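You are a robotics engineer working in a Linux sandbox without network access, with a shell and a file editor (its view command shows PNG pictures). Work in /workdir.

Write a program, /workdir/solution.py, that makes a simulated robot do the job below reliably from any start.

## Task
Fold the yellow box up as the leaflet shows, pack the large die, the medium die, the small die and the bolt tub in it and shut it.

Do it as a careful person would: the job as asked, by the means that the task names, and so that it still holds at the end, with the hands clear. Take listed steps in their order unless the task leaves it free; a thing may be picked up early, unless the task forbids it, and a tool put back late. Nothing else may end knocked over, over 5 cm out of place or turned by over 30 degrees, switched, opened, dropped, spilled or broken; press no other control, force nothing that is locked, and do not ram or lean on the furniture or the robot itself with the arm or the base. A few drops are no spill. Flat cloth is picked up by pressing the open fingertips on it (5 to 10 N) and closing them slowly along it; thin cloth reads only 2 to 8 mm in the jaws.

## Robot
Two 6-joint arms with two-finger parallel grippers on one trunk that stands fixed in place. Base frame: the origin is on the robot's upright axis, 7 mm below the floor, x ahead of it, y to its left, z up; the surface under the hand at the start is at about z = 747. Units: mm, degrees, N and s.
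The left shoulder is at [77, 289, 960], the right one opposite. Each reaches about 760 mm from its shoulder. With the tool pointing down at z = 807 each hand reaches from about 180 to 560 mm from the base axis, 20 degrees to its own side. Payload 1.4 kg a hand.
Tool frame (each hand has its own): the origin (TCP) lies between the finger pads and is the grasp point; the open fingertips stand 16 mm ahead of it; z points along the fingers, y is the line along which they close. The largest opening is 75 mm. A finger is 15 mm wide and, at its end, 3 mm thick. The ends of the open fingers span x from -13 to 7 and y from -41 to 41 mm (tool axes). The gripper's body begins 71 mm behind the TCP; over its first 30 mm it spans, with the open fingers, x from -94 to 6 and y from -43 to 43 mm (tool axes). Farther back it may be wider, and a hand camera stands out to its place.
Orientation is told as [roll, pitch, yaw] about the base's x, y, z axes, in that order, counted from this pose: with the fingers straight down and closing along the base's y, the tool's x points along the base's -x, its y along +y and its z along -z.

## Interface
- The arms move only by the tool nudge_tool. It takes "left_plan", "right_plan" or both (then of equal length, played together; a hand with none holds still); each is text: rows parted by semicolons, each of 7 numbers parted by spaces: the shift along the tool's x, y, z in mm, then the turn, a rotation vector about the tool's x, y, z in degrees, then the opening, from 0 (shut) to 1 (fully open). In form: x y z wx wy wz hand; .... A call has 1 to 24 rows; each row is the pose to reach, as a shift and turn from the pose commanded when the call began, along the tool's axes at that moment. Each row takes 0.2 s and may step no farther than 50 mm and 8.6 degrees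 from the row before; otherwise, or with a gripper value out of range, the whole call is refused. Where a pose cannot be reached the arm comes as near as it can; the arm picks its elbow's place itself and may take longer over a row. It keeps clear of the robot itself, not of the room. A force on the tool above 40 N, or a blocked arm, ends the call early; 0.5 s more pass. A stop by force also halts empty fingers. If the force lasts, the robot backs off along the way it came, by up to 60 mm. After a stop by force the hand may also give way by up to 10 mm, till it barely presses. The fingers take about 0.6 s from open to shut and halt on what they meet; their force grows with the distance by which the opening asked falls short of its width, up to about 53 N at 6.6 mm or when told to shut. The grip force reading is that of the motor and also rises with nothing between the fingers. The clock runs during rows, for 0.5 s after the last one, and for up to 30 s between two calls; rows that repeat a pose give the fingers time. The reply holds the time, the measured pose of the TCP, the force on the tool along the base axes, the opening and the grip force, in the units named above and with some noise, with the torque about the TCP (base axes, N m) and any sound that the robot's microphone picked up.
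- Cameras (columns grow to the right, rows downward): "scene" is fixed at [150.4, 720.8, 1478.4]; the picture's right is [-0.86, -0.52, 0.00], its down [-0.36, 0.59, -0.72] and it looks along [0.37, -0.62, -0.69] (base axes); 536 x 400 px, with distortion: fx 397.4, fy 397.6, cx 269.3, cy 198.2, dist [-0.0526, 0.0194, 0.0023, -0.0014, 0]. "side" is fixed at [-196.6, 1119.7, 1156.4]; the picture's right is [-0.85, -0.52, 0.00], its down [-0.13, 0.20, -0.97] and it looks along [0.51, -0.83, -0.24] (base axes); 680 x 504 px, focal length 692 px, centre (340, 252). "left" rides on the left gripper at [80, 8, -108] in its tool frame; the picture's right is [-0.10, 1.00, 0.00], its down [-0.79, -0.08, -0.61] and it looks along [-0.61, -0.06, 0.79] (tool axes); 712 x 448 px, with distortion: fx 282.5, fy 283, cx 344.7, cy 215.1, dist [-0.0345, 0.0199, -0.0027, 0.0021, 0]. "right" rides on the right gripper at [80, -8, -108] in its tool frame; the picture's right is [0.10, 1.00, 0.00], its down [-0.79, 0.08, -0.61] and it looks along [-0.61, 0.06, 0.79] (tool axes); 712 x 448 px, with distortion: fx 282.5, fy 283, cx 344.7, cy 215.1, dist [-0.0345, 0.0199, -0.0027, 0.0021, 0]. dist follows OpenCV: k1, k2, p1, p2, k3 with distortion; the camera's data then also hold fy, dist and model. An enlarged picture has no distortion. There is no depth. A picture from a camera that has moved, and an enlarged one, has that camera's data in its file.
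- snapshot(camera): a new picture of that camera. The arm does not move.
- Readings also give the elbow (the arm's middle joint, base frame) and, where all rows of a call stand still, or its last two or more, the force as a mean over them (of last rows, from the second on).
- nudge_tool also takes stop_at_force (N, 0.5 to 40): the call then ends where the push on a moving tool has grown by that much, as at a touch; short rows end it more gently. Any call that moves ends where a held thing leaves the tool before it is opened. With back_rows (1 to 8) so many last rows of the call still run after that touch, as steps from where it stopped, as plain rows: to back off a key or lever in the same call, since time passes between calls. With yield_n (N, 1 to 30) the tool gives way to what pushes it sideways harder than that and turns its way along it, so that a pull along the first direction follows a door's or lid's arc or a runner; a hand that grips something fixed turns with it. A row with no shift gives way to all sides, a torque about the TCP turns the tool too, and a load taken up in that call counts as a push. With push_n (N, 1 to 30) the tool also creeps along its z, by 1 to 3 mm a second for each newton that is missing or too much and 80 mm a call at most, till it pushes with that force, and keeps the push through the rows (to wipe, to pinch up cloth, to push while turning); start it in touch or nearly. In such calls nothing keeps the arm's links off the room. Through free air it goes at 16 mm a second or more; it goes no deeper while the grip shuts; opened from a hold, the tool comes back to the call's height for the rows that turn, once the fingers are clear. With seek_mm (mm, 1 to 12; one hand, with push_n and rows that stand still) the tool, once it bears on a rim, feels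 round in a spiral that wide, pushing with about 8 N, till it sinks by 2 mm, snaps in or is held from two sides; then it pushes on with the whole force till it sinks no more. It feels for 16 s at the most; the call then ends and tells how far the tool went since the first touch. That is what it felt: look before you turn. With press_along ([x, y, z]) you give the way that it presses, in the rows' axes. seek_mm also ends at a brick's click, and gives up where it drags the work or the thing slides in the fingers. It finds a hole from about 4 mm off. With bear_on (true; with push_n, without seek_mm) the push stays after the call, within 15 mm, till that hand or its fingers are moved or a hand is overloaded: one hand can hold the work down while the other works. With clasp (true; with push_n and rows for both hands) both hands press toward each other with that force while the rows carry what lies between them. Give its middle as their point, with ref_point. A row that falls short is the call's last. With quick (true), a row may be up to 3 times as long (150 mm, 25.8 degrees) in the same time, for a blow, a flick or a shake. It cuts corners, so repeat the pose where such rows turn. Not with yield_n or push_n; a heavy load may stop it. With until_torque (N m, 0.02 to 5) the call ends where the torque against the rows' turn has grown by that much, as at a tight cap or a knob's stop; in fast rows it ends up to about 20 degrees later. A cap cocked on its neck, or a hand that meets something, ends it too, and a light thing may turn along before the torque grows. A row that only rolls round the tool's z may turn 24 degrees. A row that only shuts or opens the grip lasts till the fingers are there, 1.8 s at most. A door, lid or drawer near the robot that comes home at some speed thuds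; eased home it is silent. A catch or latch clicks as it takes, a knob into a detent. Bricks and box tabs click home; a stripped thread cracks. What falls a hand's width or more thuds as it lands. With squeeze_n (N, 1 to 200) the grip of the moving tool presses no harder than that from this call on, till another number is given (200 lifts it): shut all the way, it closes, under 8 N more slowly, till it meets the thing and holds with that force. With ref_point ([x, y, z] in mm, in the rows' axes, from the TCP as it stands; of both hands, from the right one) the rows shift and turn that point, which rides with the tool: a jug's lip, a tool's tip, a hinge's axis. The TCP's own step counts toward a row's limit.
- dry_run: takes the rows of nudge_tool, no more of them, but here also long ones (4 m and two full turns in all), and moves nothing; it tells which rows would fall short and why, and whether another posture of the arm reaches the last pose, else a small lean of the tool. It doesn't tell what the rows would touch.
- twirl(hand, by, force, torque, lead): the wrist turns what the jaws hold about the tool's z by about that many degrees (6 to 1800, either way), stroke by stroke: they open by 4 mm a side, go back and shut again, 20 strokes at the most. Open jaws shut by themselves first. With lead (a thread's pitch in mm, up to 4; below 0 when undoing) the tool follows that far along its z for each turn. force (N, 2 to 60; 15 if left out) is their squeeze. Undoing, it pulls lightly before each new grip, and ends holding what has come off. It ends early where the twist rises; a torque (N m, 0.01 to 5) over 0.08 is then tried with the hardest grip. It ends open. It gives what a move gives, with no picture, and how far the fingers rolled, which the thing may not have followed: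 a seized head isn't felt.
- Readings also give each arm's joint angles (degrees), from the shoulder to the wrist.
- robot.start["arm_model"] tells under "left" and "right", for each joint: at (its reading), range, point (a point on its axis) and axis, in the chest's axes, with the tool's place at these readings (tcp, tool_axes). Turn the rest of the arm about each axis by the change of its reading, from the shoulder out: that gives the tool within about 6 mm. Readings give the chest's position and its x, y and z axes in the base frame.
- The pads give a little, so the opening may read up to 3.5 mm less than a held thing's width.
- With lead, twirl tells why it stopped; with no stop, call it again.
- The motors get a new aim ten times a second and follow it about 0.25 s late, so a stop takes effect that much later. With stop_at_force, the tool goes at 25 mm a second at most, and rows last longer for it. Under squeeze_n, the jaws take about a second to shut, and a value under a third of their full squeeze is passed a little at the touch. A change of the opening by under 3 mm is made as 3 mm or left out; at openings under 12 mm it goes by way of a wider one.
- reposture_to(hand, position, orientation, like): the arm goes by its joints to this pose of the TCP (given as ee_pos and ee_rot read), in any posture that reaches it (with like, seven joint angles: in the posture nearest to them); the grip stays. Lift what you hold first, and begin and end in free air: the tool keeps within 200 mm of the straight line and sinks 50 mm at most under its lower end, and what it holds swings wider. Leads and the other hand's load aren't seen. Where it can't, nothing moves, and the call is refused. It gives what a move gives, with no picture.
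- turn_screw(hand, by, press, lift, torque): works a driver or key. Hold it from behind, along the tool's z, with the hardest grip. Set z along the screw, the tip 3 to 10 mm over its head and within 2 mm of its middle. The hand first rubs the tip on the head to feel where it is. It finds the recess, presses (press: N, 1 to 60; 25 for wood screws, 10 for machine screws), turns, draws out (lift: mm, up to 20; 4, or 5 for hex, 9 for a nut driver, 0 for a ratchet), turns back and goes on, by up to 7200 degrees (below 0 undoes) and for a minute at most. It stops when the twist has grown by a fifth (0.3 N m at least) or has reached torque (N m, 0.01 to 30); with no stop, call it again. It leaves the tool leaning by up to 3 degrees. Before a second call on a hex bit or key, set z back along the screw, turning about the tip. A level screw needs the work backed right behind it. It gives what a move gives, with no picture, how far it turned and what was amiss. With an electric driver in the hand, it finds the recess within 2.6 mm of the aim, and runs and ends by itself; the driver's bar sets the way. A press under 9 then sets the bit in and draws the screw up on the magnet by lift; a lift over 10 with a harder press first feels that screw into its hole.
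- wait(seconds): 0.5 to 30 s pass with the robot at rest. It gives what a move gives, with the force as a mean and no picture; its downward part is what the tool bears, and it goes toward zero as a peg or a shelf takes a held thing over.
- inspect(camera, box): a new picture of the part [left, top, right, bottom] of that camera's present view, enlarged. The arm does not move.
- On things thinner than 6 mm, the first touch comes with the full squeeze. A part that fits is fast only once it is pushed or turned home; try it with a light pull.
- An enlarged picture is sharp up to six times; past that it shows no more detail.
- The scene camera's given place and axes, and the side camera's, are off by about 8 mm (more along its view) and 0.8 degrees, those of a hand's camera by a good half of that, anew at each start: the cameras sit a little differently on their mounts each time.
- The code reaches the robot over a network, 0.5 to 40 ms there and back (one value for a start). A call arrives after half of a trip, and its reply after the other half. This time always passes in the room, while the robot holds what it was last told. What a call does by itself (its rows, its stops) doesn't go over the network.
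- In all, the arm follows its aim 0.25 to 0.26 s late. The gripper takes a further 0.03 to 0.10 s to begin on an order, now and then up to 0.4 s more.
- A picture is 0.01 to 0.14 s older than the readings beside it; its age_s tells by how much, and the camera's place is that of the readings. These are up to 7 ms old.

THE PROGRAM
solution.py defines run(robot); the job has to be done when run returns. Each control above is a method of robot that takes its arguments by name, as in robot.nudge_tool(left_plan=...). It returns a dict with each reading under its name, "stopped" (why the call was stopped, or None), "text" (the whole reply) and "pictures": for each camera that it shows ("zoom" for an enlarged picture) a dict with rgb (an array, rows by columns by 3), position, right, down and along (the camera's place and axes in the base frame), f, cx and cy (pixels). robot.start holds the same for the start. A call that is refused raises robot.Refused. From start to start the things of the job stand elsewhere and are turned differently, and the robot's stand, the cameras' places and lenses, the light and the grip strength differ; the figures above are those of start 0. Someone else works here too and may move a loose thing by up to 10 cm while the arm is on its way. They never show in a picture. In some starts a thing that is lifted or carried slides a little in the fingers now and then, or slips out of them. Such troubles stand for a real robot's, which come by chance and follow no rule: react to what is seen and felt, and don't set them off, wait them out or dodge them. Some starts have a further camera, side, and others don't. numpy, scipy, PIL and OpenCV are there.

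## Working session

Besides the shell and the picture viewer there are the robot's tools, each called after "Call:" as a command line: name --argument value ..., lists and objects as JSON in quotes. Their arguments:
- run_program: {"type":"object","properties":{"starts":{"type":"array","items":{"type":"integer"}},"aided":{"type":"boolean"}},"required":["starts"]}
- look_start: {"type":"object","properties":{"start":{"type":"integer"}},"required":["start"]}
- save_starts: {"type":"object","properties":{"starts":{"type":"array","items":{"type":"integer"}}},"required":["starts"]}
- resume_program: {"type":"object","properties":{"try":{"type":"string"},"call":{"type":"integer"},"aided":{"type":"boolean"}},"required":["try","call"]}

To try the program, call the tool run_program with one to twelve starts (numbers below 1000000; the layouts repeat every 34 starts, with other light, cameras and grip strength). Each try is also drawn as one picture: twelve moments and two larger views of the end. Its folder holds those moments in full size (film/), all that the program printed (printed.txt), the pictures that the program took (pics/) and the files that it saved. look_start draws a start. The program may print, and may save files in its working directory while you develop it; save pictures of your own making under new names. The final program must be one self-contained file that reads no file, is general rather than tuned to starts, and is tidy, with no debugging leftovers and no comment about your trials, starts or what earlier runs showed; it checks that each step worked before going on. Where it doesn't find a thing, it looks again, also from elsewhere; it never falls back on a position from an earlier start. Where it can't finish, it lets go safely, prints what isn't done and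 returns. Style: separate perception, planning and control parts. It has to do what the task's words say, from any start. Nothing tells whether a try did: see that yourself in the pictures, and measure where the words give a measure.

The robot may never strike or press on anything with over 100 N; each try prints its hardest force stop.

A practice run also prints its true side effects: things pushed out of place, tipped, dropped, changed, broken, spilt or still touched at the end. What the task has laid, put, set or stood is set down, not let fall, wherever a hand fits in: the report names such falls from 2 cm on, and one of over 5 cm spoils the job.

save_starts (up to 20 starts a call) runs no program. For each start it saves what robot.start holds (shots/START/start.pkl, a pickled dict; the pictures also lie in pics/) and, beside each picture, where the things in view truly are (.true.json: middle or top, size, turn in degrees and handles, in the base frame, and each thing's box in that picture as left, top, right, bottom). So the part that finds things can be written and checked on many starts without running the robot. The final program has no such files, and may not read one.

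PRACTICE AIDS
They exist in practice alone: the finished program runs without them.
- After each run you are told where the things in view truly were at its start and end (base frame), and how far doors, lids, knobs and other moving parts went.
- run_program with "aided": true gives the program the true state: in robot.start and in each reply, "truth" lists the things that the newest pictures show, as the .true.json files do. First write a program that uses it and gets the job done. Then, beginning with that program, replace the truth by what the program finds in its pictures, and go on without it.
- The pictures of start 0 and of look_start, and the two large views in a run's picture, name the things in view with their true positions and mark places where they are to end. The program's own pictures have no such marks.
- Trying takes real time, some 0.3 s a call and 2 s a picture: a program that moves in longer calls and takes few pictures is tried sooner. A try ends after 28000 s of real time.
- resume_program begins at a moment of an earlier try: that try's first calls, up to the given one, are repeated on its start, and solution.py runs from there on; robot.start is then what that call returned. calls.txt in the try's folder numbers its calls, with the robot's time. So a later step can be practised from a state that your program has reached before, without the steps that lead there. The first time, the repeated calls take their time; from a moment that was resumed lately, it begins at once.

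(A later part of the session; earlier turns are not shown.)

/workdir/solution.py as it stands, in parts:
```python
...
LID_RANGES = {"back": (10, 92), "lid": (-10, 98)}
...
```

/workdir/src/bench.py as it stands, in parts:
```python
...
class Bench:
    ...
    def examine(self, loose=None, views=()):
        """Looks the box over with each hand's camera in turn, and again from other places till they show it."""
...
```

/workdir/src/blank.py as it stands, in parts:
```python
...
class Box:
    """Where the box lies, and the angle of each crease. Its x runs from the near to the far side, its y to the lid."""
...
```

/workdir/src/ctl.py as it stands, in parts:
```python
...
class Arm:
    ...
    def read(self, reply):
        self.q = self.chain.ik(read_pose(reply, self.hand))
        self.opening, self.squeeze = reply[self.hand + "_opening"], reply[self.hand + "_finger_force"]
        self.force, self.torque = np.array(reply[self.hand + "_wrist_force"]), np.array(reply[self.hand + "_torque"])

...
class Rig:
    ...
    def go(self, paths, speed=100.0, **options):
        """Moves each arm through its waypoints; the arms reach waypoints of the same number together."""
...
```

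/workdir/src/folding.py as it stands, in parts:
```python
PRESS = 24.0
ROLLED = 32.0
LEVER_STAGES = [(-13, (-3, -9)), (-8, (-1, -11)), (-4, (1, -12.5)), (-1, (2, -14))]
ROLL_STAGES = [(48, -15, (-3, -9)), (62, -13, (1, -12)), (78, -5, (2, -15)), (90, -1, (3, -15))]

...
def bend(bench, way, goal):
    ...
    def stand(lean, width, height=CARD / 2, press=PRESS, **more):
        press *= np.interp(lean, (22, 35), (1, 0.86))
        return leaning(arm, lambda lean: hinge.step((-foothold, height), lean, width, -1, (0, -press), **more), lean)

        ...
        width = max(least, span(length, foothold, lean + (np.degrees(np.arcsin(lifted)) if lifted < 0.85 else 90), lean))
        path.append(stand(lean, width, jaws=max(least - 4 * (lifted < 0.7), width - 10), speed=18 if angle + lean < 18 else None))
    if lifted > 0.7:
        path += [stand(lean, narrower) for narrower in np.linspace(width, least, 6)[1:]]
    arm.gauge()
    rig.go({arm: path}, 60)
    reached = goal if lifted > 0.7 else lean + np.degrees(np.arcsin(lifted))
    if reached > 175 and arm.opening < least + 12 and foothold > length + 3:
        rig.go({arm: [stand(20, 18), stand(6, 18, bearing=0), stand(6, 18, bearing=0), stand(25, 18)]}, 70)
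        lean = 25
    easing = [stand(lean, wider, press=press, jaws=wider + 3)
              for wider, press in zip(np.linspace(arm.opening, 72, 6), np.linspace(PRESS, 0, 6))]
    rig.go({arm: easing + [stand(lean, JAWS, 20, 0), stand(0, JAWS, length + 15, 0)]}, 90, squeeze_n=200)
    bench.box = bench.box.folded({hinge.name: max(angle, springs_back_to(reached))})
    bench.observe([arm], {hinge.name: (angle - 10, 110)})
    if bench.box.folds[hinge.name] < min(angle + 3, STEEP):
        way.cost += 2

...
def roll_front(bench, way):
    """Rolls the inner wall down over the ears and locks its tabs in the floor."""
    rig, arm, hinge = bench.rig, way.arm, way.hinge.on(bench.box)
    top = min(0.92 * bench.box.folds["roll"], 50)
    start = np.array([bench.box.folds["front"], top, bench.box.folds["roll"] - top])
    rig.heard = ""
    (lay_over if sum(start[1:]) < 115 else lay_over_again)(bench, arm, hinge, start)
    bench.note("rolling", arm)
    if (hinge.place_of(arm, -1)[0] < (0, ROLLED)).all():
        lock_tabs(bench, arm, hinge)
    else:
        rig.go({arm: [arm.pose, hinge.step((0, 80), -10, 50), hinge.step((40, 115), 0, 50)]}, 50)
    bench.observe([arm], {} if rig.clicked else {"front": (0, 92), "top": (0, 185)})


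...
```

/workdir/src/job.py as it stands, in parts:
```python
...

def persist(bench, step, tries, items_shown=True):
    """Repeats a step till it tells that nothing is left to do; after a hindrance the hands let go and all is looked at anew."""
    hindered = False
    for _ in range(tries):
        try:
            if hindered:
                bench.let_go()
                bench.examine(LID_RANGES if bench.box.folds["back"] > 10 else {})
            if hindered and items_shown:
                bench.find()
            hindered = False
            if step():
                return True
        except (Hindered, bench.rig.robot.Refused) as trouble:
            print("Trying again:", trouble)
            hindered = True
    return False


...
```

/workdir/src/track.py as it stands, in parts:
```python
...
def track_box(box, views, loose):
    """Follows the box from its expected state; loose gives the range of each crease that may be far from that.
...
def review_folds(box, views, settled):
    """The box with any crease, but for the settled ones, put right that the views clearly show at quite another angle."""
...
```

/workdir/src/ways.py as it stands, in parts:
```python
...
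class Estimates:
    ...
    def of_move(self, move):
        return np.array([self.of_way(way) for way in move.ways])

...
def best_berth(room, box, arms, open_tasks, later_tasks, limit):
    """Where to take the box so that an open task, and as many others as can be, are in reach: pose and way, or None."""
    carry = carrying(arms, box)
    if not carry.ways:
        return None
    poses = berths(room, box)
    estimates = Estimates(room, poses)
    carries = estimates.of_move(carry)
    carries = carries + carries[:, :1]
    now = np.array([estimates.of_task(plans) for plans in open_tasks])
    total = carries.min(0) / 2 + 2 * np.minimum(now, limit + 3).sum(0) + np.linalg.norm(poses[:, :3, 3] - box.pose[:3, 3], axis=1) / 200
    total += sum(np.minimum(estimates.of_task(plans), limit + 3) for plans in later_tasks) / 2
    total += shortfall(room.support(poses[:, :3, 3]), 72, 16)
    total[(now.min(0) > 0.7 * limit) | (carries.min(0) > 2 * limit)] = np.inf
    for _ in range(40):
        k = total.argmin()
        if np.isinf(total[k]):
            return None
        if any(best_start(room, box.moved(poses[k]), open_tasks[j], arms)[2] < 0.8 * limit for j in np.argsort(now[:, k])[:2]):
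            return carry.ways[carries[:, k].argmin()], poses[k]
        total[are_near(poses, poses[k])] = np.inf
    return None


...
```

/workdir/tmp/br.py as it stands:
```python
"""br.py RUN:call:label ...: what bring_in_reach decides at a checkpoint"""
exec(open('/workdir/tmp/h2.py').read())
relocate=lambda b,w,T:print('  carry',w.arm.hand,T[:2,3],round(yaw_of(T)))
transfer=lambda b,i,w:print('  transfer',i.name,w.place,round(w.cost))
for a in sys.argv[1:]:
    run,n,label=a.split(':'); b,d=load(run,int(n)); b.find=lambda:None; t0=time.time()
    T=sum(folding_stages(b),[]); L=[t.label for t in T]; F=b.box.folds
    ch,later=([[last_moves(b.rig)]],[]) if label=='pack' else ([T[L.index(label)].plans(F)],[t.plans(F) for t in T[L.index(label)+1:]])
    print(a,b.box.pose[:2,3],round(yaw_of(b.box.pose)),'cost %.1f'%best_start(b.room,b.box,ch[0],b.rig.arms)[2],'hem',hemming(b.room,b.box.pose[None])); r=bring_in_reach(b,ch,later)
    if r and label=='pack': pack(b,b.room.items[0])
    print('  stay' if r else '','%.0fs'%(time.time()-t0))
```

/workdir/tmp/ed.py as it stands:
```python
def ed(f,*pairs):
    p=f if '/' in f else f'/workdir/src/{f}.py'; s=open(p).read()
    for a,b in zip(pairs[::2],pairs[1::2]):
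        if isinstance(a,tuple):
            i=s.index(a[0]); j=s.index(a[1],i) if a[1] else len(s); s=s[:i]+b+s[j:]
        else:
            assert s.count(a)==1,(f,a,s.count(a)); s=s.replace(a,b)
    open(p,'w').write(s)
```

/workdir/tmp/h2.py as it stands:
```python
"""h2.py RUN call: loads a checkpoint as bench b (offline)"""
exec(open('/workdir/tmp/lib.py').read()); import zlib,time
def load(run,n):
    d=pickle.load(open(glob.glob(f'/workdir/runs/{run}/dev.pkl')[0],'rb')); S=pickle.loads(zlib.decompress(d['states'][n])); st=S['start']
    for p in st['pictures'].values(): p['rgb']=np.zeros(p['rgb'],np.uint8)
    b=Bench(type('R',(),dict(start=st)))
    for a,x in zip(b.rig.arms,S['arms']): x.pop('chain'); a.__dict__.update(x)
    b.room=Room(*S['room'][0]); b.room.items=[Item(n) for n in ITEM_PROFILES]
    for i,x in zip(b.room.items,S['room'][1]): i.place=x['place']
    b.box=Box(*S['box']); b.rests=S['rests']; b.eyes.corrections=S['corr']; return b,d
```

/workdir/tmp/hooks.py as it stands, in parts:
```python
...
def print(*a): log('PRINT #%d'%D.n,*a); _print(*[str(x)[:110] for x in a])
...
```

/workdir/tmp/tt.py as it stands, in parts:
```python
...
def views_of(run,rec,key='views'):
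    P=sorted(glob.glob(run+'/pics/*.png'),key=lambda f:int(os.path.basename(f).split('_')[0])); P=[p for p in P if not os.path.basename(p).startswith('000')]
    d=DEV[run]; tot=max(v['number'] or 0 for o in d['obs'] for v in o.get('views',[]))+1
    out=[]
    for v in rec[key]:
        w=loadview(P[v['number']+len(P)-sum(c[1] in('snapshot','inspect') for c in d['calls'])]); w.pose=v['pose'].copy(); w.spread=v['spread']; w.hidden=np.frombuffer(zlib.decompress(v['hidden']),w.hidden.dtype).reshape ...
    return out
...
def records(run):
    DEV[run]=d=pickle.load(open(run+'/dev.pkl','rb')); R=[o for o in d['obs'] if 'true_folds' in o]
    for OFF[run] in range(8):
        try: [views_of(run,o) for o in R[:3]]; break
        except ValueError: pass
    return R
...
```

```bash
cd /workdir && cat > tmp/e.py <<'EOF'
exec(open('tmp/ed.py').read())
ed('ways',"    carries = estimates.of_move(carry)\n","    carries = estimates.of_move(carry) - estimates.of_place\n")
ed('folding',
"        rig.go({arm: [stand(20, 18), stand(6, 18, bearing=0), stand(6, 18, bearing=0), stand(25, 18)]}, 70)\n",
"        righting = [stand(lean, 18, press=14), stand(20, 18, press=14)]\n        rig.go({arm: righting + [stand(6, 18, bearing=0), stand(6, 18, bearing=0), stand(25, 18)]}, 70)\n",
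'''{} if rig.clicked else {"front": (0, 92), "top": (0, 185)})''','''{} if rig.clicked else FRONT_RANGES)''',
"ROLLED = 32.0\n",'ROLLED = 32.0\nFRONT_RANGES = {"front": (0, 92), "top": (0, 185)}\n')
ed('job','''bench.examine(LID_RANGES if bench.box.folds["back"] > 10 else {})''',"bench.examine(unsettled(bench.box.folds))",
"def persist(",'''def unsettled(folds):
    """The ranges of the creases that a move may have left anywhere if it was broken off."""
    if folds["back"] > 10:
        return LID_RANGES
    return FRONT_RANGES if folds["front"] > 10 and folds["roll"] < 165 else {}


def persist(''')
EOF
python tmp/e.py; cat > tmp/w.py <<'EOF'
__name__='x'
exec(open('/workdir/tmp/tt.py').read())
for run in sorted(glob.glob('/workdir/runs/1[56]*')):
    if not os.path.exists(run+'/dev.pkl') or not glob.glob(run+'/pics/*'): continue
    for o in records(run):
        F=Box(o['pose'],o['folds']).folds
        if o.get('review') and not o['loose'] and unsettled(F)==FRONT_RANGES:
            out=[]
            for loose in ({},FRONT_RANGES):
                V=views_of(run,o); b=review_folds(track_box(Box(o['pose'],o['folds']),V,loose),V,[]); out.append([round(b.folds[n]) for n in('front','top','inner')])
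            print(run[14:],o['n'],[round(o['true_folds'][n]) for n in('front','top','inner')],out)
EOF
timeout 170 python tmp/w.py & python tmp/br.py 162_start695:684:pack 162_start691:767:pack; wait; python tmp/mk.py DROP=1
```

```text
162_start695:684:pack [468.   90.5] 35 cost inf hem [66.5]
  transfer medium die [498.  -78.  739.1] 25
 12s
162_start691:767:pack [499.8 -34.2] 41 cost inf hem [93.3]
  carry right [370. -20.] 30
 9s
154_start500 427 [40, 40, 67] [[43, 11, 95], [41, 21, 85]]
162_start698 527 [90, 78, 101] [[42, 31, 15], [87, 100, 9]]
2867 lines
```

Call:
run_program --starts '[691,692,695,699,700,701,702,703,705,706,709,712]' --aided true

```text
start 691: the program ran to its end; ended at 1850 s after 874 calls; force stops 0; side effects: none; picture: runs/163_start691/film.png
truly, at the start (base frame, mm): yellow box middle [326.0, 104.0, 744.0], turned 50.0 degrees; large die middle [511.0, -81.0, 759.0], turned 87.0 degrees; yellow box inside top [325.0, 105.0, 746.0], turned 50.0 degrees; medium die middle [616.0, -60.0, 758.0], turned -134.0 degrees; small die middle [412.0, -118.0, 757.0], turned 33.0 degrees; bolt tub middle [475.0, -171.0, 758.0], turned -154.0 degrees; yellow box back wall middle [252.0, 165.0, 744.0], turned to -0.0 degrees (shut 90.0, open 0.0); yellow box left side middle [256.0, 19.0, 744.0], turned to 0.0 degrees (shut 90.0, open 0.0); yellow box right side middle [396.0, 189.0, 744.0], turned to 0.0 degrees (shut 90.0, open 0.0); yellow box front wall middle [400.0, 43.0, 744.0], turned to -0.0 degrees (shut 90.0, open 0.0); yellow box left back ear middle [182.0, 80.0, 744.0], turned to 0.0 degrees (shut 90.0, open 0.0); yellow box right back ear middle [323.0, 250.0, 744.0], turned to 0.0 degrees (shut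 90.0, open 0.0); yellow box wall top middle [421.0, 26.0, 744.0], turned to -0.0 degrees (shut 90.0, open 0.0); yellow box left front ear middle [331.0, -43.0, 744.0], turned to -0.0 degrees (shut 90.0, open 0.0); yellow box right front ear middle [472.0, 127.0, 744.0], turned to -0.0 degrees (shut 90.0, open 0.0); yellow box lid middle [182.0, 223.0, 744.0], turned to -0.0 degrees (shut 90.0, open 0.0)
truly, at the end (base frame, mm): yellow box middle [393.0, 32.0, 744.0], turned 30.0 degrees; large die middle [345.0, 39.0, 762.0], turned 128.0 degrees; yellow box inside top [392.0, 34.0, 746.0], turned 30.0 degrees; medium die middle [409.0, 73.0, 761.0], turned -74.0 degrees; small die middle [372.0, -5.0, 760.0], turned -27.0 degrees; bolt tub middle [435.0, 28.0, 761.0], turned -55.0 degrees; caddy middle [5.0, 512.0, 756.0], turned -52.0 degrees; die box leaflet middle [546.0, 251.0, 875.0], turned -43.0 degrees; yellow box back wall middle [356.0, 95.0, 768.0], turned to 87.5 degrees (shut 90.0, open 0.0); yellow box right back ear middle [409.0, 121.0, 768.0], turned to 89.5 degrees (shut 90.0, open 0.0); caddy leaflet middle [179.0, 764.0, 875.0], turned -52.0 degrees; yellow box left back ear middle [307.0, 61.0, 768.0], turned to 89.5 degrees (shut 90.0, open 0.0); yellow box left front ear middle [379.0, -55.0, 768.0], turned to 89.6 degrees (shut 90.0, open 0.0); yellow box lid middle [389.0, 38.0, 790.0], turned to 94.4 degrees (shut 90.0, open 0.0); yellow box left side middle [319.0, -11.0, 768.0], turned to 91.5 degrees (shut 90.0, open 0.0); yellow box right lid wing middle [459.0, 76.0, 772.0], turned to 98.1 degrees (shut 90.0, open 0.0)
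truly, parts that move: yellow box back wall turns from 90 (shut) to 0 (open) degrees: -0 at the start, -3.5 to 90.6 on the way, 87.5 at the end; yellow box left side turns from 90 (shut) to 0 (open) degrees: 0 at the start, 0 to 147.1 on the way, 91.5 at the end; yellow box right side turns from 90 (shut) to 0 (open) degrees: 0 at the start, 0 to 146.9 on the way, 91.1 at the end; yellow box front wall turns from 90 (shut) to 0 (open) degrees: -0 at the start, -6.5 to 92.3 on the way, 89.4 at the end; yellow box left back ear turns from 90 (shut) to 0 (open) degrees: 0 at the start, -23.4 to 164.3 on the way, 89.5 at the end; yellow box right back ear turns from 90 (shut) to 0 (open) degrees: 0 at the start, -26.1 to 164.1 on the way, 89.5 at the end; yellow box wall top turns from 90 (shut) to 0 (open) degrees: -0 at the start, -0.1 to 98.3 on the way, 91.3 at the end; yellow box left front ear turns from 90 (shut) to 0 (open) degrees: -0 at the start, -23.3 to 160.1 on the way, 89.6 at the end
The box is folded, packed and shut.

start 692: the program ran to its end; ended at 1848 s after 925 calls; force stops 0; side effects: none; picture: runs/163_start692/film.png
truly, at the start (base frame, mm): yellow box middle [395.0, 254.0, 741.0], turned -3.0 degrees; large die middle [540.0, -135.0, 756.0], turned 143.0 degrees; yellow box inside top [395.0, 255.0, 743.0], turned -3.0 degrees; medium die middle [334.0, 40.0, 755.0], turned 6.0 degrees; small die middle [411.0, -119.0, 754.0], turned -93.0 degrees; bolt tub middle [296.0, -226.0, 755.0], turned 148.0 degrees; yellow box left front ear middle [279.0, 162.0, 741.0], turned to -0.0 degrees (shut 90.0, open 0.0); yellow box wall top middle [388.0, 131.0, 741.0], turned to 0.0 degrees (shut 90.0, open 0.0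); yellow box inner wall middle [387.0, 104.0, 741.0], turned to 0.0 degrees (shut 90.0, open 0.0); yellow box front wall middle [390.0, 158.0, 741.0], turned to -0.0 degrees (shut 90.0, open 0.0); yellow box left side middle [284.0, 260.0, 741.0], turned to -0.0 degrees (shut 90.0, open 0.0); yellow box right front ear middle [500.0, 150.0, 741.0], turned to -0.0 degrees (shut 90.0, open 0.0); yellow box left back ear middle [290.0, 355.0, 741.0], turned to 0.0 degrees (shut 90.0, open 0.0); yellow box right side middle [505.0, 248.0, 741.0], turned to 0.0 degrees (shut 90.0, open 0.0); yellow box back wall middle [400.0, 349.0, 741.0], turned to -0.0 degrees (shut 90.0, open 0.0); yellow box right back ear middle [510.0, 343.0, 741.0], turned to 0.0 degrees (shut 90.0, open 0.0)
truly, at the end (base frame, mm): yellow box middle [471.0, -5.0, 741.0], turned -9.0 degrees; yellow box inside top [471.0, -3.0, 743.0], turned -9.0 degrees; medium die middle [502.0, -33.0, 758.0], turned 35.0 degrees; small die middle [430.0, -23.0, 757.0], turned 67.0 degrees; bolt tub middle [509.0, 16.0, 758.0], turned 128.0 degrees; caddy middle [361.0, 690.0, 753.0], turned -86.0 degrees; yellow box left back ear middle [423.0, 72.0, 765.0], turned to 89.4 degrees (shut 90.0, open 0.0); yellow box back wall middle [483.0, 67.0, 765.0], turned to 87.6 degrees (shut 90.0, open 0.0)
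truly, parts that move: yellow box left front ear turns from 90 (shut) to 0 (open) degrees: -0 at the start, -15.7 to 159.8 on the way, 89.6 at the end; yellow box wall top turns from 90 (shut) to 0 (open) degrees: 0 at the start, -0.2 to 98.3 on the way, 88.3 at the end; yellow box inner wall turns from 90 (shut) to 0 (open) degrees: 0 at the start, 0 to 101.4 on the way, 90.9 at the end; yellow box front wall turns from 90 (shut) to 0 (open) degrees: -0 at the start, -6.8 to 91.9 on the way, 89.4 at the end; yellow box left side turns from 90 (shut) to 0 (open) degrees: -0 at the start, -0 to 142.8 on the way, 89.7 at the end; yellow box right front ear turns from 90 (shut) to 0 (open) degrees: -0 at the start, -12.5 to 145.6 on the way, 89.6 at the end; yellow box left back ear turns from 90 (shut) to 0 (open) degrees: 0 at the start, -15.7 to 163.7 on the way, 89.4 at the end; yellow box right side turns from 90 (shut) to 0 (open) degrees: 0 at the start, 0 to 142.7 on the way, 89.7 at the end
The box is folded, packed and shut.

start 695: the program ran to its end; ended at 1642 s after 756 calls; force stops 0; side effects: none; picture: runs/163_start695/film.png
truly, at the start (base frame, mm): yellow box middle [523.0, 274.0, 744.0], turned 31.0 degrees; large die middle [581.0, -31.0, 759.0], turned 170.0 degrees; yellow box inside top [522.0, 275.0, 746.0], turned 31.0 degrees; medium die middle [512.0, 8.0, 758.0], turned -153.0 degrees; small die middle [642.0, 41.0, 757.0], turned 154.0 degrees; bolt tub middle [646.0, -70.0, 758.0], turned 177.0 degrees; yellow box left back ear middle [379.0, 298.0, 744.0], turned to 0.0 degrees (shut 90.0, open 0.0); yellow box left side middle [429.0, 217.0, 744.0], turned to 0.0 degrees (shut 90.0, open 0.0);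 yellow box left lid wing middle [339.0, 384.0, 744.0], turned to 0.0 degrees (shut 90.0, open 0.0); yellow box left front ear middle [479.0, 133.0, 744.0], turned to -0.0 degrees (shut 90.0, open 0.0); yellow box back wall middle [474.0, 356.0, 744.0], turned to -0.0 degrees (shut 90.0, open 0.0); yellow box lid middle [427.0, 433.0, 744.0], turned to -0.0 degrees (shut 90.0, open 0.0); yellow box front wall middle [573.0, 192.0, 744.0], turned to -0.0 degrees (shut 90.0, open 0.0); yellow box lid flap middle [382.0, 507.0, 744.0], turned to 0.0 degrees (shut 90.0, open 0.0); yellow box wall top middle [587.0, 169.0, 744.0], turned to -0.0 degrees (shut 90.0, open 0.0); yellow box inner wall middle [601.0, 146.0, 744.0], turned to -0.0 degrees (shut 90.0, open 0.0)
truly, at the end (base frame, mm): yellow box middle [426.0, 33.0, 744.0], turned 0.0 degrees; large die middle [460.0, 61.0, 762.0], turned -167.0 degrees; yellow box inside top [426.0, 35.0, 746.0], turned 0.0 degrees; medium die middle [387.0, 60.0, 761.0], turned 152.0 degrees; small die middle [460.0, 19.0, 760.0], turned 114.0 degrees; bolt tub middle [411.0, 13.0, 761.0], turned 117.0 degrees; yellow box left back ear middle [366.0, 101.0, 768.0], turned to 89.5 degrees (shut 90.0, open 0.0); yellow box back wall middle [425.0, 106.0, 768.0], turned to 87.5 degrees (shut 90.0, open 0.0); yellow box left lid wing middle [345.0, 38.0, 772.0], turned to 94.7 degrees (shut 90.0, open 0.0); yellow box left side middle [340.0, 33.0, 768.0], turned to 91.5 degrees (shut 90.0, open 0.0); yellow box right back ear middle [484.0, 102.0, 768.0], turned to 89.5 degrees (shut 90.0, open 0.0); yellow box left front ear middle [369.0, -35.0, 768.0], turned to 89.6 degrees (shut 90.0, open 0.0); yellow box lid middle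 [426.0, 40.0, 790.0], turned to 94.5 degrees (shut 90.0, open 0.0); yellow box wall top middle [426.0, -35.0, 792.0], turned to 91.2 degrees (shut 90.0, open 0.0)
truly, parts that move: yellow box left back ear turns from 90 (shut) to 0 (open) degrees: 0 at the start, -18.7 to 164.4 on the way, 89.5 at the end; yellow box left side turns from 90 (shut) to 0 (open) degrees: 0 at the start, 0 to 144.1 on the way, 91.5 at the end; yellow box left lid wing turns from 90 (shut) to 0 (open) degrees: 0 at the start, 0 to 160.7 on the way, 94.7 at the end; yellow box left front ear turns from 90 (shut) to 0 (open) degrees: -0 at the start, -18.8 to 159.8 on the way, 89.6 at the end; yellow box back wall turns from 90 (shut) to 0 (open) degrees: -0 at the start, -1.1 to 90.6 on the way, 87.5 at the end; yellow box lid turns from 90 (shut) to 0 (open) degrees: -0 at the start, -0.5 to 94.6 on the way, 94.5 at the end; yellow box front wall turns from 90 (shut) to 0 (open) degrees: -0 at the start, -2.3 to 90.6 on the way, 89.4 at the end; yellow box lid flap turns from 90 (shut) to 0 (open) degrees: 0 at the start, 0 to 115.4 on the way, 85.2 at the end
The box is folded, packed and shut.

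start 699: the program ran to its end; ended at 1587 s after 751 calls; force stops 0; side effects: none; picture: runs/163_start699/film.png
truly, at the start (base frame, mm): yellow box middle [346.0, 90.0, 741.0], turned -26.0 degrees; large die middle [528.0, -75.0, 756.0], turned 169.0 degrees; yellow box inside top [347.0, 91.0, 743.0], turned -26.0 degrees; medium die middle [586.0, -178.0, 755.0], turned 150.0 degrees; small die middle [285.0, -173.0, 754.0], turned 121.0 degrees; bolt tub middle [363.0, -146.0, 755.0], turned -75.0 degrees; yellow box left side middle [247.0, 139.0, 741.0], turned to 0.0 degrees (shut 90.0, open 0.0); yellow box back wall middle [389.0, 175.0, 741.0], turned to -0.0 degrees (shut 90.0, open 0.0); yellow box front wall middle [304.0, 4.0, 741.0], turned to -0.0 degrees (shut 90.0, open 0.0); yellow box left back ear middle [290.0, 224.0, 741.0], turned to 0.0 degrees (shut 90.0, open 0.0); yellow box left front ear middle [204.0, 51.0, 741.0], turned to -0.0 degrees (shut 90.0, open 0.0); yellow box wall top middle [292.0, -21.0, 741.0], turned to -0.0 degrees (shut 90.0, open 0.0); yellow box right side middle [446.0, 40.0, 741.0], turned to 0.0 degrees (shut 90.0, open 0.0); yellow box right front ear middle [402.0, -47.0, 741.0], turned to -0.0 degrees (shut 90.0, open 0.0); yellow box inner wall middle [280.0, -45.0, 741.0], turned to 0.0 degrees (shut 90.0, open 0.0); yellow box right back ear middle [488.0, 126.0, 741.0], turned to 0.0 degrees (shut 90.0, open 0.0)
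truly, at the end (base frame, mm): yellow box middle [387.0, 13.0, 741.0], turned 29.0 degrees; large die middle [400.0, 52.0, 759.0], turned -171.0 degrees; yellow box inside top [386.0, 15.0, 743.0], turned 29.0 degrees; medium die middle [336.0, 17.0, 758.0], turned 133.0 degrees; small die middle [426.0, 7.0, 757.0], turned -157.0 degrees; bolt tub middle [362.0, -26.0, 758.0], turned 44.0 degrees; caddy middle [345.0, 650.0, 753.0], turned -85.0 degrees; yellow box right back ear middle [407.0, 102.0, 766.0], turned to 89.4 degrees (shut 90.0, open 0.0); yellow box left front ear middle [370.0, -75.0, 766.0], turned to 89.6 degrees (shut 90.0, open 0.0); yellow box back wall middle [352.0, 77.0, 766.0], turned to 87.5 degrees (shut 90.0, open 0.0); yellow box left back ear middle [302.0, 44.0, 766.0], turned to 89.4 degrees (shut 90.0, open 0.0); yellow box wall top middle [420.0, -47.0, 790.0], turned to 90.3 degrees (shut 90.0, open 0.0); yellow box front wall middle [422.0, -50.0, 766.0], turned to 89.4 degrees (shut 90.0, open 0.0); yellow box inner wall middle [418.0, -44.0, 766.0], turned to 88.9 degrees (shut 90.0, open 0.0); yellow box lid flap middle [416.0, -40.0, 766.0], turned to 85.5 degrees (shut 90.0, open 0.0); yellow box left side middle [311.0, -29.0, 766.0], turned to 89.7 degrees (shut 90.0, open 0.0)
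truly, parts that move: yellow box left side turns from 90 (shut) to 0 (open) degrees: 0 at the start, 0 to 144 on the way, 89.7 at the end; yellow box back wall turns from 90 (shut) to 0 (open) degrees: -0 at the start, -6.5 to 90.7 on the way, 87.5 at the end; yellow box front wall turns from 90 (shut) to 0 (open) degrees: -0 at the start, -3.2 to 90.5 on the way, 89.4 at the end; yellow box left back ear turns from 90 (shut) to 0 (open) degrees: 0 at the start, -20.5 to 164.5 on the way, 89.4 at the end; yellow box left front ear turns from 90 (shut) to 0 (open) degrees: -0 at the start, -20.5 to 159.4 on the way, 89.6 at the end; yellow box wall top turns from 90 (shut) to 0 (open) degrees: -0 at the start, -0.3 to 97.4 on the way, 90.3 at the end; yellow box right side turns from 90 (shut) to 0 (open) degrees: 0 at the start, 0 to 147.2 on the way, 89.7 at the end; yellow box right front ear turns from 90 (shut) to 0 (open) degrees: -0 at the start, -23.8 to 158.6 on the way, 89.6 at the end
The box is folded, packed and shut.

start 700: the program ran to its end; ended at 1838 s after 841 calls; force stops 0; side effects: none; picture: runs/163_start700/film.png
truly, at the start (base frame, mm): yellow box middle [357.0, 158.0, 735.0], turned -16.0 degrees; large die middle [363.0, -123.0, 750.0], turned -95.0 degrees; yellow box inside top [357.0, 160.0, 736.0], turned -16.0 degrees; medium die middle [338.0, -231.0, 748.0], turned 106.0 degrees; small die middle [283.0, -161.0, 747.0], turned 70.0 degrees; bolt tub middle [446.0, -291.0, 749.0], turned 66.0 degrees; yellow box front wall middle [331.0, 66.0, 735.0], turned to -0.0 degrees (shut 90.0, open 0.0); yellow box wall top middle [323.0, 40.0, 735.0], turned to 0.0 degrees (shut 90.0, open 0.0);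 yellow box left front ear middle [224.0, 94.0, 735.0], turned to -0.0 degrees (shut 90.0, open 0.0); yellow box left side middle [250.0, 188.0, 735.0], turned to -0.0 degrees (shut 90.0, open 0.0); yellow box inner wall middle [316.0, 14.0, 735.0], turned to 0.0 degrees (shut 90.0, open 0.0); yellow box right front ear middle [437.0, 34.0, 735.0], turned to -0.0 degrees (shut 90.0, open 0.0); yellow box back wall middle [383.0, 250.0, 735.0], turned to -0.0 degrees (shut 90.0, open 0.0); yellow box right side middle [463.0, 128.0, 735.0], turned to 0.0 degrees (shut 90.0, open 0.0); yellow box left back ear middle [276.0, 280.0, 735.0], turned to 0.0 degrees (shut 90.0, open 0.0); yellow box right back ear middle [489.0, 220.0, 735.0], turned to 0.0 degrees (shut 90.0, open 0.0)
truly, at the end (base frame, mm): yellow box middle [395.0, 87.0, 735.0], turned 19.0 degrees; large die middle [348.0, 98.0, 753.0], turned -146.0 degrees; yellow box inside top [394.0, 89.0, 736.0], turned 19.0 degrees; medium die middle [434.0, 76.0, 751.0], turned -93.0 degrees; small die middle [364.0, 50.0, 750.0], turned 129.0 degrees; bolt tub middle [417.0, 121.0, 752.0], turned 81.0 degrees; caddy middle [427.0, 598.0, 746.0], turned -95.0 degrees; yellow box right back ear middle [429.0, 171.0, 759.0], turned to 89.8 degrees (shut 90.0, open 0.0); yellow box back wall middle [371.0, 156.0, 759.0], turned to 87.6 degrees (shut 90.0, open 0.0); yellow box left back ear middle [316.0, 132.0, 759.0], turned to 89.7 degrees (shut 90.0, open 0.0); yellow box right lid wing middle [469.0, 118.0, 761.0], turned to 95.0 degrees (shut 90.0, open 0.0); yellow box lid middle [392.0, 94.0, 779.0], turned to 95.2 degrees (shut 90.0, open 0.0); yellow box right side middle [477.0, 115.0, 759.0], turned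 to 89.7 degrees (shut 90.0, open 0.0); yellow box left lid wing middle [317.0, 66.0, 761.0], turned to 93.5 degrees (shut 90.0, open 0.0); yellow box left side middle [313.0, 59.0, 759.0], turned to 89.7 degrees (shut 90.0, open 0.0); yellow box right front ear middle [471.0, 41.0, 759.0], turned to 89.6 degrees (shut 90.0, open 0.0)
truly, parts that move: yellow box front wall turns from 90 (shut) to 0 (open) degrees: -0 at the start, -5.3 to 90.5 on the way, 89.4 at the end; yellow box wall top turns from 90 (shut) to 0 (open) degrees: 0 at the start, -0.3 to 96.7 on the way, 89.7 at the end; yellow box left front ear turns from 90 (shut) to 0 (open) degrees: -0 at the start, -26.7 to 159.4 on the way, 89.6 at the end; yellow box left side turns from 90 (shut) to 0 (open) degrees: -0 at the start, -0 to 146.9 on the way, 89.7 at the end; yellow box inner wall turns from 90 (shut) to 0 (open) degrees: 0 at the start, -2.2 to 102.7 on the way, 89.4 at the end; yellow box right front ear turns from 90 (shut) to 0 (open) degrees: -0 at the start, -16.9 to 150.2 on the way, 89.6 at the end; yellow box back wall turns from 90 (shut) to 0 (open) degrees: -0 at the start, -2.4 to 90.7 on the way, 87.6 at the end; yellow box right side turns from 90 (shut) to 0 (open) degrees: 0 at the start, 0 to 144.4 on the way, 89.7 at the end
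Trying again: the bolt tub is not where it was
The box is folded, packed and shut.

start 701: the program ran to its end; ended at 1787 s after 919 calls; force stops 1, the hardest at 40 N; side effects: none; picture: runs/163_start701/film.png
truly, at the start (base frame, mm): yellow box middle [431.0, 101.0, 747.0], turned 10.0 degrees; large die middle [468.0, -178.0, 762.0], turned -132.0 degrees; yellow box inside top [431.0, 102.0, 748.0], turned 10.0 degrees; medium die middle [274.0, -77.0, 760.0], turned 166.0 degrees; small die middle [359.0, -219.0, 759.0], turned 170.0 degrees; bolt tub middle [445.0, -95.0, 761.0], turned 6.0 degrees; yellow box left side middle [322.0, 82.0, 747.0], turned to 0.0 degrees (shut 90.0, open 0.0); yellow box left back ear middle [306.0, 176.0, 747.0], turned to 0.0 degrees (shut 90.0, open 0.0); yellow box left front ear middle [339.0, -14.0, 747.0], turned to -0.0 degrees (shut 90.0, open 0.0); yellow box back wall middle [415.0, 195.0, 747.0], turned to -0.0 degrees (shut 90.0, open 0.0); yellow box inner wall middle [457.0, -47.0, 747.0], turned to 0.0 degrees (shut 90.0, open 0.0); yellow box left lid wing middle [300.0, 270.0, 747.0], turned to 0.0 degrees (shut 90.0, open 0.0); yellow box front wall middle [448.0, 6.0, 747.0], turned to -0.0 degrees (shut 90.0, open 0.0); yellow box wall top middle [452.0, -21.0, 747.0], turned to -0.0 degrees (shut 90.0, open 0.0); yellow box lid middle [399.0, 284.0, 747.0], turned to -0.0 degrees (shut 90.0, open 0.0); yellow box right side middle [540.0, 120.0, 747.0], turned to 0.0 degrees (shut 90.0, open 0.0)
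truly, at the end (base frame, mm): yellow box middle [398.0, 21.0, 747.0], turned 29.0 degrees; large die middle [411.0, 66.0, 765.0], turned 175.0 degrees; yellow box inside top [397.0, 23.0, 748.0], turned 29.0 degrees; medium die middle [348.0, 26.0, 763.0], turned 66.0 degrees; small die middle [440.0, 20.0, 762.0], turned -61.0 degrees; bolt tub middle [377.0, -20.0, 764.0], turned -166.0 degrees; yellow box left front ear middle [381.0, -66.0, 771.0], turned to 89.6 degrees (shut 90.0, open 0.0); yellow box back wall middle [363.0, 85.0, 771.0], turned to 87.6 degrees (shut 90.0, open 0.0); yellow box right back ear middle [417.0, 110.0, 770.0], turned to 89.5 degrees (shut 90.0, open 0.0); yellow box wall top middle [431.0, -39.0, 795.0], turned to 91.6 degrees (shut 90.0, open 0.0); yellow box front wall middle [433.0, -42.0, 771.0], turned to 89.4 degrees (shut 90.0, open 0.0); yellow box left back ear middle [313.0, 52.0, 771.0], turned to 89.8 degrees (shut 90.0, open 0.0); yellow box inner wall middle [429.0, -35.0, 771.0], turned to 87.5 degrees (shut 90.0, open 0.0); yellow box lid flap middle [427.0, -31.0, 769.0], turned to 84.4 degrees (shut 90.0, open 0.0); caddy middle [486.0, 637.0, 758.0], turned -95.0 degrees; yellow box left side middle [322.0, -21.0, 771.0], turned to 89.7 degrees (shut 90.0, open 0.0)
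truly, parts that move: yellow box left side turns from 90 (shut) to 0 (open) degrees: 0 at the start, 0 to 139.4 on the way, 89.7 at the end; yellow box left back ear turns from 90 (shut) to 0 (open) degrees: 0 at the start, -10 to 165 on the way, 89.8 at the end; yellow box left front ear turns from 90 (shut) to 0 (open) degrees: -0 at the start, -10 to 158.9 on the way, 89.6 at the end; yellow box back wall turns from 90 (shut) to 0 (open) degrees: -0 at the start, -2.2 to 90.6 on the way, 87.6 at the end; yellow box inner wall turns from 90 (shut) to 0 (open) degrees: 0 at the start, 0 to 107.3 on the way, 87.5 at the end; yellow box left lid wing turns from 90 (shut) to 0 (open) degrees: 0 at the start, 0 to 160.3 on the way, 92.1 at the end; yellow box front wall turns from 90 (shut) to 0 (open) degrees: -0 at the start, -3.5 to 90.5 on the way, 89.4 at the end; yellow box wall top turns from 90 (shut) to 0 (open) degrees: -0 at the start, -0.3 to 97.5 on the way, 91.6 at the end
Trying again: stopped in row 24 (left hand): the force on the tool passed its limit at 40 N (the readings are from after the
The box is folded, packed and shut.

start 702: the program ran to its end; ended at 1758 s after 899 calls; force stops 0; side effects: none; picture: runs/163_start702/film.png
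truly, at the start (base frame, mm): yellow box middle [458.0, 153.0, 739.0], turned 13.0 degrees; large die middle [408.0, -153.0, 754.0], turned -39.0 degrees; yellow box inside top [458.0, 155.0, 741.0], turned 13.0 degrees; medium die middle [317.0, -71.0, 753.0], turned -149.0 degrees; small die middle [611.0, -111.0, 752.0], turned 111.0 degrees; bolt tub middle [477.0, -81.0, 753.0], turned -51.0 degrees; yellow box left side middle [350.0, 127.0, 739.0], turned to 0.0 degrees (shut 90.0, open 0.0); yellow box left back ear middle [329.0, 220.0, 739.0], turned to 0.0 degrees (shut 90.0, open 0.0); yellow box back wall middle [436.0, 246.0, 739.0], turned to -0.0 degrees (shut 90.0, open 0.0); yellow box left front ear middle [373.0, 33.0, 739.0], turned to -0.0 degrees (shut 90.0, open 0.0); yellow box left lid wing middle [317.0, 314.0, 739.0], turned to 0.0 degrees (shut 90.0, open 0.0); yellow box front wall middle [480.0, 60.0, 739.0], turned to -0.0 degrees (shut 90.0, open 0.0); yellow box lid middle [415.0, 334.0, 739.0], turned to -0.0 degrees (shut 90.0, open 0.0); yellow box wall top middle [486.0, 33.0, 739.0], turned to -0.0 degrees (shut 90.0, open 0.0); yellow box right side middle [566.0, 178.0, 739.0], turned to 0.0 degrees (shut 90.0, open 0.0); yellow box inner wall middle [493.0, 7.0, 739.0], turned to 0.0 degrees (shut 90.0, open 0.0)
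truly, at the end (base frame, mm): yellow box middle [342.0, 56.0, 739.0], turned 9.0 degrees; large die middle [298.0, 77.0, 757.0], turned -88.0 degrees; yellow box inside top [341.0, 58.0, 741.0], turned 9.0 degrees; medium die middle [381.0, 42.0, 756.0], turned -6.0 degrees; small die middle [372.0, 90.0, 755.0], turned -180.0 degrees; bolt tub middle [308.0, 27.0, 756.0], turned -71.0 degrees; yellow box right back ear middle [390.0, 132.0, 763.0], turned to 91.1 degrees (shut 90.0, open 0.0); yellow box back wall middle [331.0, 128.0, 763.0], turned to 87.7 degrees (shut 90.0, open 0.0); yellow box left back ear middle [272.0, 114.0, 763.0], turned to 91.0 degrees (shut 90.0, open 0.0); caddy middle [384.0, 690.0, 751.0], turned -84.0 degrees; yellow box right lid wing middle [420.0, 73.0, 767.0], turned to 96.2 degrees (shut 90.0, open 0.0); yellow box lid middle [341.0, 63.0, 785.0], turned to 94.5 degrees (shut 90.0, open 0.0); yellow box right side middle [427.0, 69.0, 763.0], turned to 89.7 degrees (shut 90.0, open 0.0); yellow box left lid wing middle [262.0, 48.0, 767.0], turned to 96.0 degrees (shut 90.0, open 0.0); yellow box left side middle [256.0, 43.0, 763.0], turned to 89.7 degrees (shut 90.0, open 0.0); yellow box wall top middle [352.0, -12.0, 787.0], turned to 89.1 degrees (shut 90.0, open 0.0)
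truly, parts that move: yellow box left side turns from 90 (shut) to 0 (open) degrees: 0 at the start, 0 to 142.5 on the way, 89.7 at the end; yellow box left back ear turns from 90 (shut) to 0 (open) degrees: 0 at the start, -15.7 to 164.5 on the way, 91 at the end; yellow box back wall turns from 90 (shut) to 0 (open) degrees: -0 at the start, -1.6 to 90.7 on the way, 87.7 at the end; yellow box left front ear turns from 90 (shut) to 0 (open) degrees: -0 at the start, -15.7 to 159.9 on the way, 89.6 at the end; yellow box left lid wing turns from 90 (shut) to 0 (open) degrees: 0 at the start, 0 to 165 on the way, 96 at the end; yellow box front wall turns from 90 (shut) to 0 (open) degrees: -0 at the start, -6.8 to 90.7 on the way, 89.4 at the end; yellow box lid turns from 90 (shut) to 0 (open) degrees: -0 at the start, -0.9 to 94.5 on the way, 94.5 at the end; yellow box wall top turns from 90 (shut) to 0 (open) degrees: -0 at the start, -0.5 to 97.7 on the way, 89.1 at the end
The box is folded, packed and shut.

start 703: the program ran to its end; ended at 1785 s after 850 calls; force stops 0; side effects: none; picture: runs/163_start703/film.png
truly, at the start (base frame, mm): yellow box middle [523.0, 184.0, 741.0], turned 23.0 degrees; large die middle [446.0, -78.0, 756.0], turned -96.0 degrees; yellow box inside top [522.0, 186.0, 743.0], turned 23.0 degrees; medium die middle [485.0, -177.0, 755.0], turned 117.0 degrees; small die middle [677.0, -119.0, 754.0], turned 72.0 degrees; bolt tub middle [595.0, -96.0, 755.0], turned 127.0 degrees; yellow box left side middle [421.0, 140.0, 741.0], turned to 0.0 degrees (shut 90.0, open 0.0); yellow box left back ear middle [384.0, 228.0, 741.0], turned to 0.0 degrees (shut 90.0, open 0.0); yellow box left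 front ear middle [460.0, 51.0, 741.0], turned to -0.0 degrees (shut 90.0, open 0.0); yellow box left lid wing middle [356.0, 318.0, 741.0], turned to 0.0 degrees (shut 90.0, open 0.0); yellow box back wall middle [485.0, 272.0, 741.0], turned to -0.0 degrees (shut 90.0, open 0.0); yellow box front wall middle [561.0, 96.0, 741.0], turned to -0.0 degrees (shut 90.0, open 0.0); yellow box lid middle [449.0, 355.0, 741.0], turned to 0.0 degrees (shut 90.0, open 0.0); yellow box wall top middle [572.0, 71.0, 741.0], turned to -0.0 degrees (shut 90.0, open 0.0); yellow box inner wall middle [582.0, 46.0, 741.0], turned to 0.0 degrees (shut 90.0, open 0.0); yellow box lid flap middle [415.0, 434.0, 741.0], turned to 0.0 degrees (shut 90.0, open 0.0)
truly, at the end (base frame, mm): yellow box middle [406.0, 56.0, 741.0], turned -1.0 degrees; large die middle [369.0, 81.0, 759.0], turned -149.0 degrees; yellow box inside top [406.0, 57.0, 743.0], turned -1.0 degrees; medium die middle [436.0, 33.0, 758.0], turned -92.0 degrees; small die middle [440.0, 76.0, 757.0], turned 155.0 degrees; yellow box back wall middle [407.0, 128.0, 765.0], turned to 87.6 degrees (shut 90.0, open 0.0); yellow box left back ear middle [348.0, 125.0, 765.0], turned to 90.2 degrees (shut 90.0, open 0.0); yellow box right back ear middle [467.0, 123.0, 765.0], turned to 90.2 degrees (shut 90.0, open 0.0); yellow box lid middle [406.0, 63.0, 787.0], turned to 94.4 degrees (shut 90.0, open 0.0); caddy middle [537.0, 658.0, 753.0], turned -89.0 degrees; yellow box left lid wing middle [326.0, 62.0, 769.0], turned to 96.8 degrees (shut 90.0, open 0.0); yellow box left side middle [319.0, 57.0, 765.0], turned to 89.7 degrees (shut 90.0, open 0.0); yellow box right lid wing middle [486.0, 59.0, 769.0],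 turned to 96.7 degrees (shut 90.0, open 0.0); yellow box right side middle [493.0, 54.0, 765.0], turned to 89.7 degrees (shut 90.0, open 0.0); yellow box wall top middle [405.0, -13.0, 789.0], turned to 89.8 degrees (shut 90.0, open 0.0); yellow box front wall middle [405.0, -16.0, 765.0], turned to 89.4 degrees (shut 90.0, open 0.0)
truly, parts that move: yellow box left side turns from 90 (shut) to 0 (open) degrees: 0 at the start, 0 to 146.3 on the way, 89.7 at the end; yellow box left back ear turns from 90 (shut) to 0 (open) degrees: 0 at the start, -26.2 to 164.6 on the way, 90.2 at the end; yellow box left front ear turns from 90 (shut) to 0 (open) degrees: -0 at the start, -26.2 to 160 on the way, 89.6 at the end; yellow box left lid wing turns from 90 (shut) to 0 (open) degrees: 0 at the start, 0 to 166.2 on the way, 96.8 at the end; yellow box back wall turns from 90 (shut) to 0 (open) degrees: -0 at the start, -2.3 to 90.7 on the way, 87.6 at the end; yellow box front wall turns from 90 (shut) to 0 (open) degrees: -0 at the start, -6.9 to 90.7 on the way, 89.4 at the end; yellow box lid turns from 90 (shut) to 0 (open) degrees: 0 at the start, -0.4 to 94.4 on the way, 94.4 at the end; yellow box wall top turns from 90 (shut) to 0 (open) degrees: -0 at the start, -0.3 to 96.9 on the way, 89.8 at the end
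Trying again: the hand does not hold the small die, or not that alone
The box is folded, packed and shut.

start 705: the program ran to its end; ended at 2372 s after 1164 calls; force stops 0; side effects: none; picture: runs/163_start705/film.png
truly, at the start (base frame, mm): yellow box middle [492.0, 70.0, 750.0], turned 10.0 degrees; large die middle [449.0, -259.0, 765.0], turned 163.0 degrees; yellow box inside top [492.0, 71.0, 752.0], turned 10.0 degrees; medium die middle [536.0, -254.0, 764.0], turned -29.0 degrees; small die middle [406.0, -174.0, 763.0], turned 148.0 degrees; bolt tub middle [363.0, -244.0, 764.0], turned 155.0 degrees; yellow box left side middle [384.0, 50.0, 750.0], turned to 0.0 degrees (shut 90.0, open 0.0); yellow box left back ear middle [367.0, 143.0, 750.0], turned to 0.0 degrees (shut 90.0, open 0.0); yellow box left front ear middle [401.0, -46.0, 750.0], turned to -0.0 degrees (shut 90.0, open 0.0); yellow box left lid wing middle [360.0, 238.0, 750.0], turned to 0.0 degrees (shut 90.0, open 0.0); yellow box back wall middle [475.0, 164.0, 750.0], turned to -0.0 degrees (shut 90.0, open 0.0); yellow box front wall middle [510.0, -25.0, 750.0], turned to -0.0 degrees (shut 90.0, open 0.0); yellow box wall top middle [515.0, -51.0, 750.0], turned to -0.0 degrees (shut 90.0, open 0.0); yellow box lid middle [459.0, 253.0, 750.0], turned to -0.0 degrees (shut 90.0, open 0.0); yellow box inner wall middle [519.0, -78.0, 750.0], turned to 0.0 degrees (shut 90.0, open 0.0); yellow box lid flap middle [443.0, 337.0, 750.0], turned to 0.0 degrees (shut 90.0, open 0.0)
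truly, at the end (base frame, mm): yellow box middle [440.0, -59.0, 750.0], turned 9.0 degrees; large die middle [471.0, -25.0, 768.0], turned 52.0 degrees; yellow box inside top [440.0, -57.0, 752.0], turned 9.0 degrees; medium die middle [398.0, -39.0, 767.0], turned -10.0 degrees; small die middle [478.0, -74.0, 766.0], turned -114.0 degrees; bolt tub middle [406.0, -81.0, 767.0], turned -105.0 degrees; yellow box left front ear middle [395.0, -136.0, 774.0], turned to 89.6 degrees (shut 90.0, open 0.0); yellow box wall top middle [451.0, -126.0, 798.0], turned to 89.1 degrees (shut 90.0, open 0.0); yellow box front wall middle [452.0, -130.0, 774.0], turned to 89.4 degrees (shut 90.0, open 0.0); yellow box inner wall middle [451.0, -123.0, 775.0], turned to 90.1 degrees (shut 90.0, open 0.0); yellow box lid flap middle [450.0, -118.0, 776.0], turned to 86.0 degrees (shut 90.0, open 0.0); yellow box left side middle [355.0, -73.0, 774.0], turned to 89.7 degrees (shut 90.0, open 0.0); yellow box left lid wing middle [361.0, -67.0, 779.0], turned to 96.4 degrees (shut 90.0, open 0.0); yellow box right front ear middle [508.0, -117.0, 774.0], turned to 89.6 degrees (shut 90.0, open 0.0); yellow box lid middle [439.0, -52.0, 797.0], turned to 93.7 degrees (shut 90.0, open 0.0); yellow box left back ear middle [370.0, -1.0, 774.0], turned to 89.4 degrees (shut 90.0, open 0.0)
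truly, parts that move: yellow box left side turns from 90 (shut) to 0 (open) degrees: 0 at the start, 0 to 147.4 on the way, 89.7 at the end; yellow box left back ear turns from 90 (shut) to 0 (open) degrees: 0 at the start, -28.7 to 163.9 on the way, 89.4 at the end; yellow box left front ear turns from 90 (shut) to 0 (open) degrees: -0 at the start, -28.7 to 159.3 on the way, 89.6 at the end; yellow box left lid wing turns from 90 (shut) to 0 (open) degrees: 0 at the start, 0 to 163.6 on the way, 96.4 at the end; yellow box back wall turns from 90 (shut) to 0 (open) degrees: -0 at the start, -6.1 to 90.7 on the way, 87.5 at the end; yellow box front wall turns from 90 (shut) to 0 (open) degrees: -0 at the start, -2.8 to 90.5 on the way, 89.4 at the end; yellow box wall top turns from 90 (shut) to 0 (open) degrees: -0 at the start, -0.3 to 97.9 on the way, 89.1 at the end; yellow box lid turns from 90 (shut) to 0 (open) degrees: -0 at the start, -0.5 to 93.7 on the way, 93.7 at the end
The box is folded, packed and shut.

start 706: the program ran to its end; ended at 1515 s after 664 calls; force stops 1, the hardest at 40 N; side effects: none; picture: runs/163_start706/film.png
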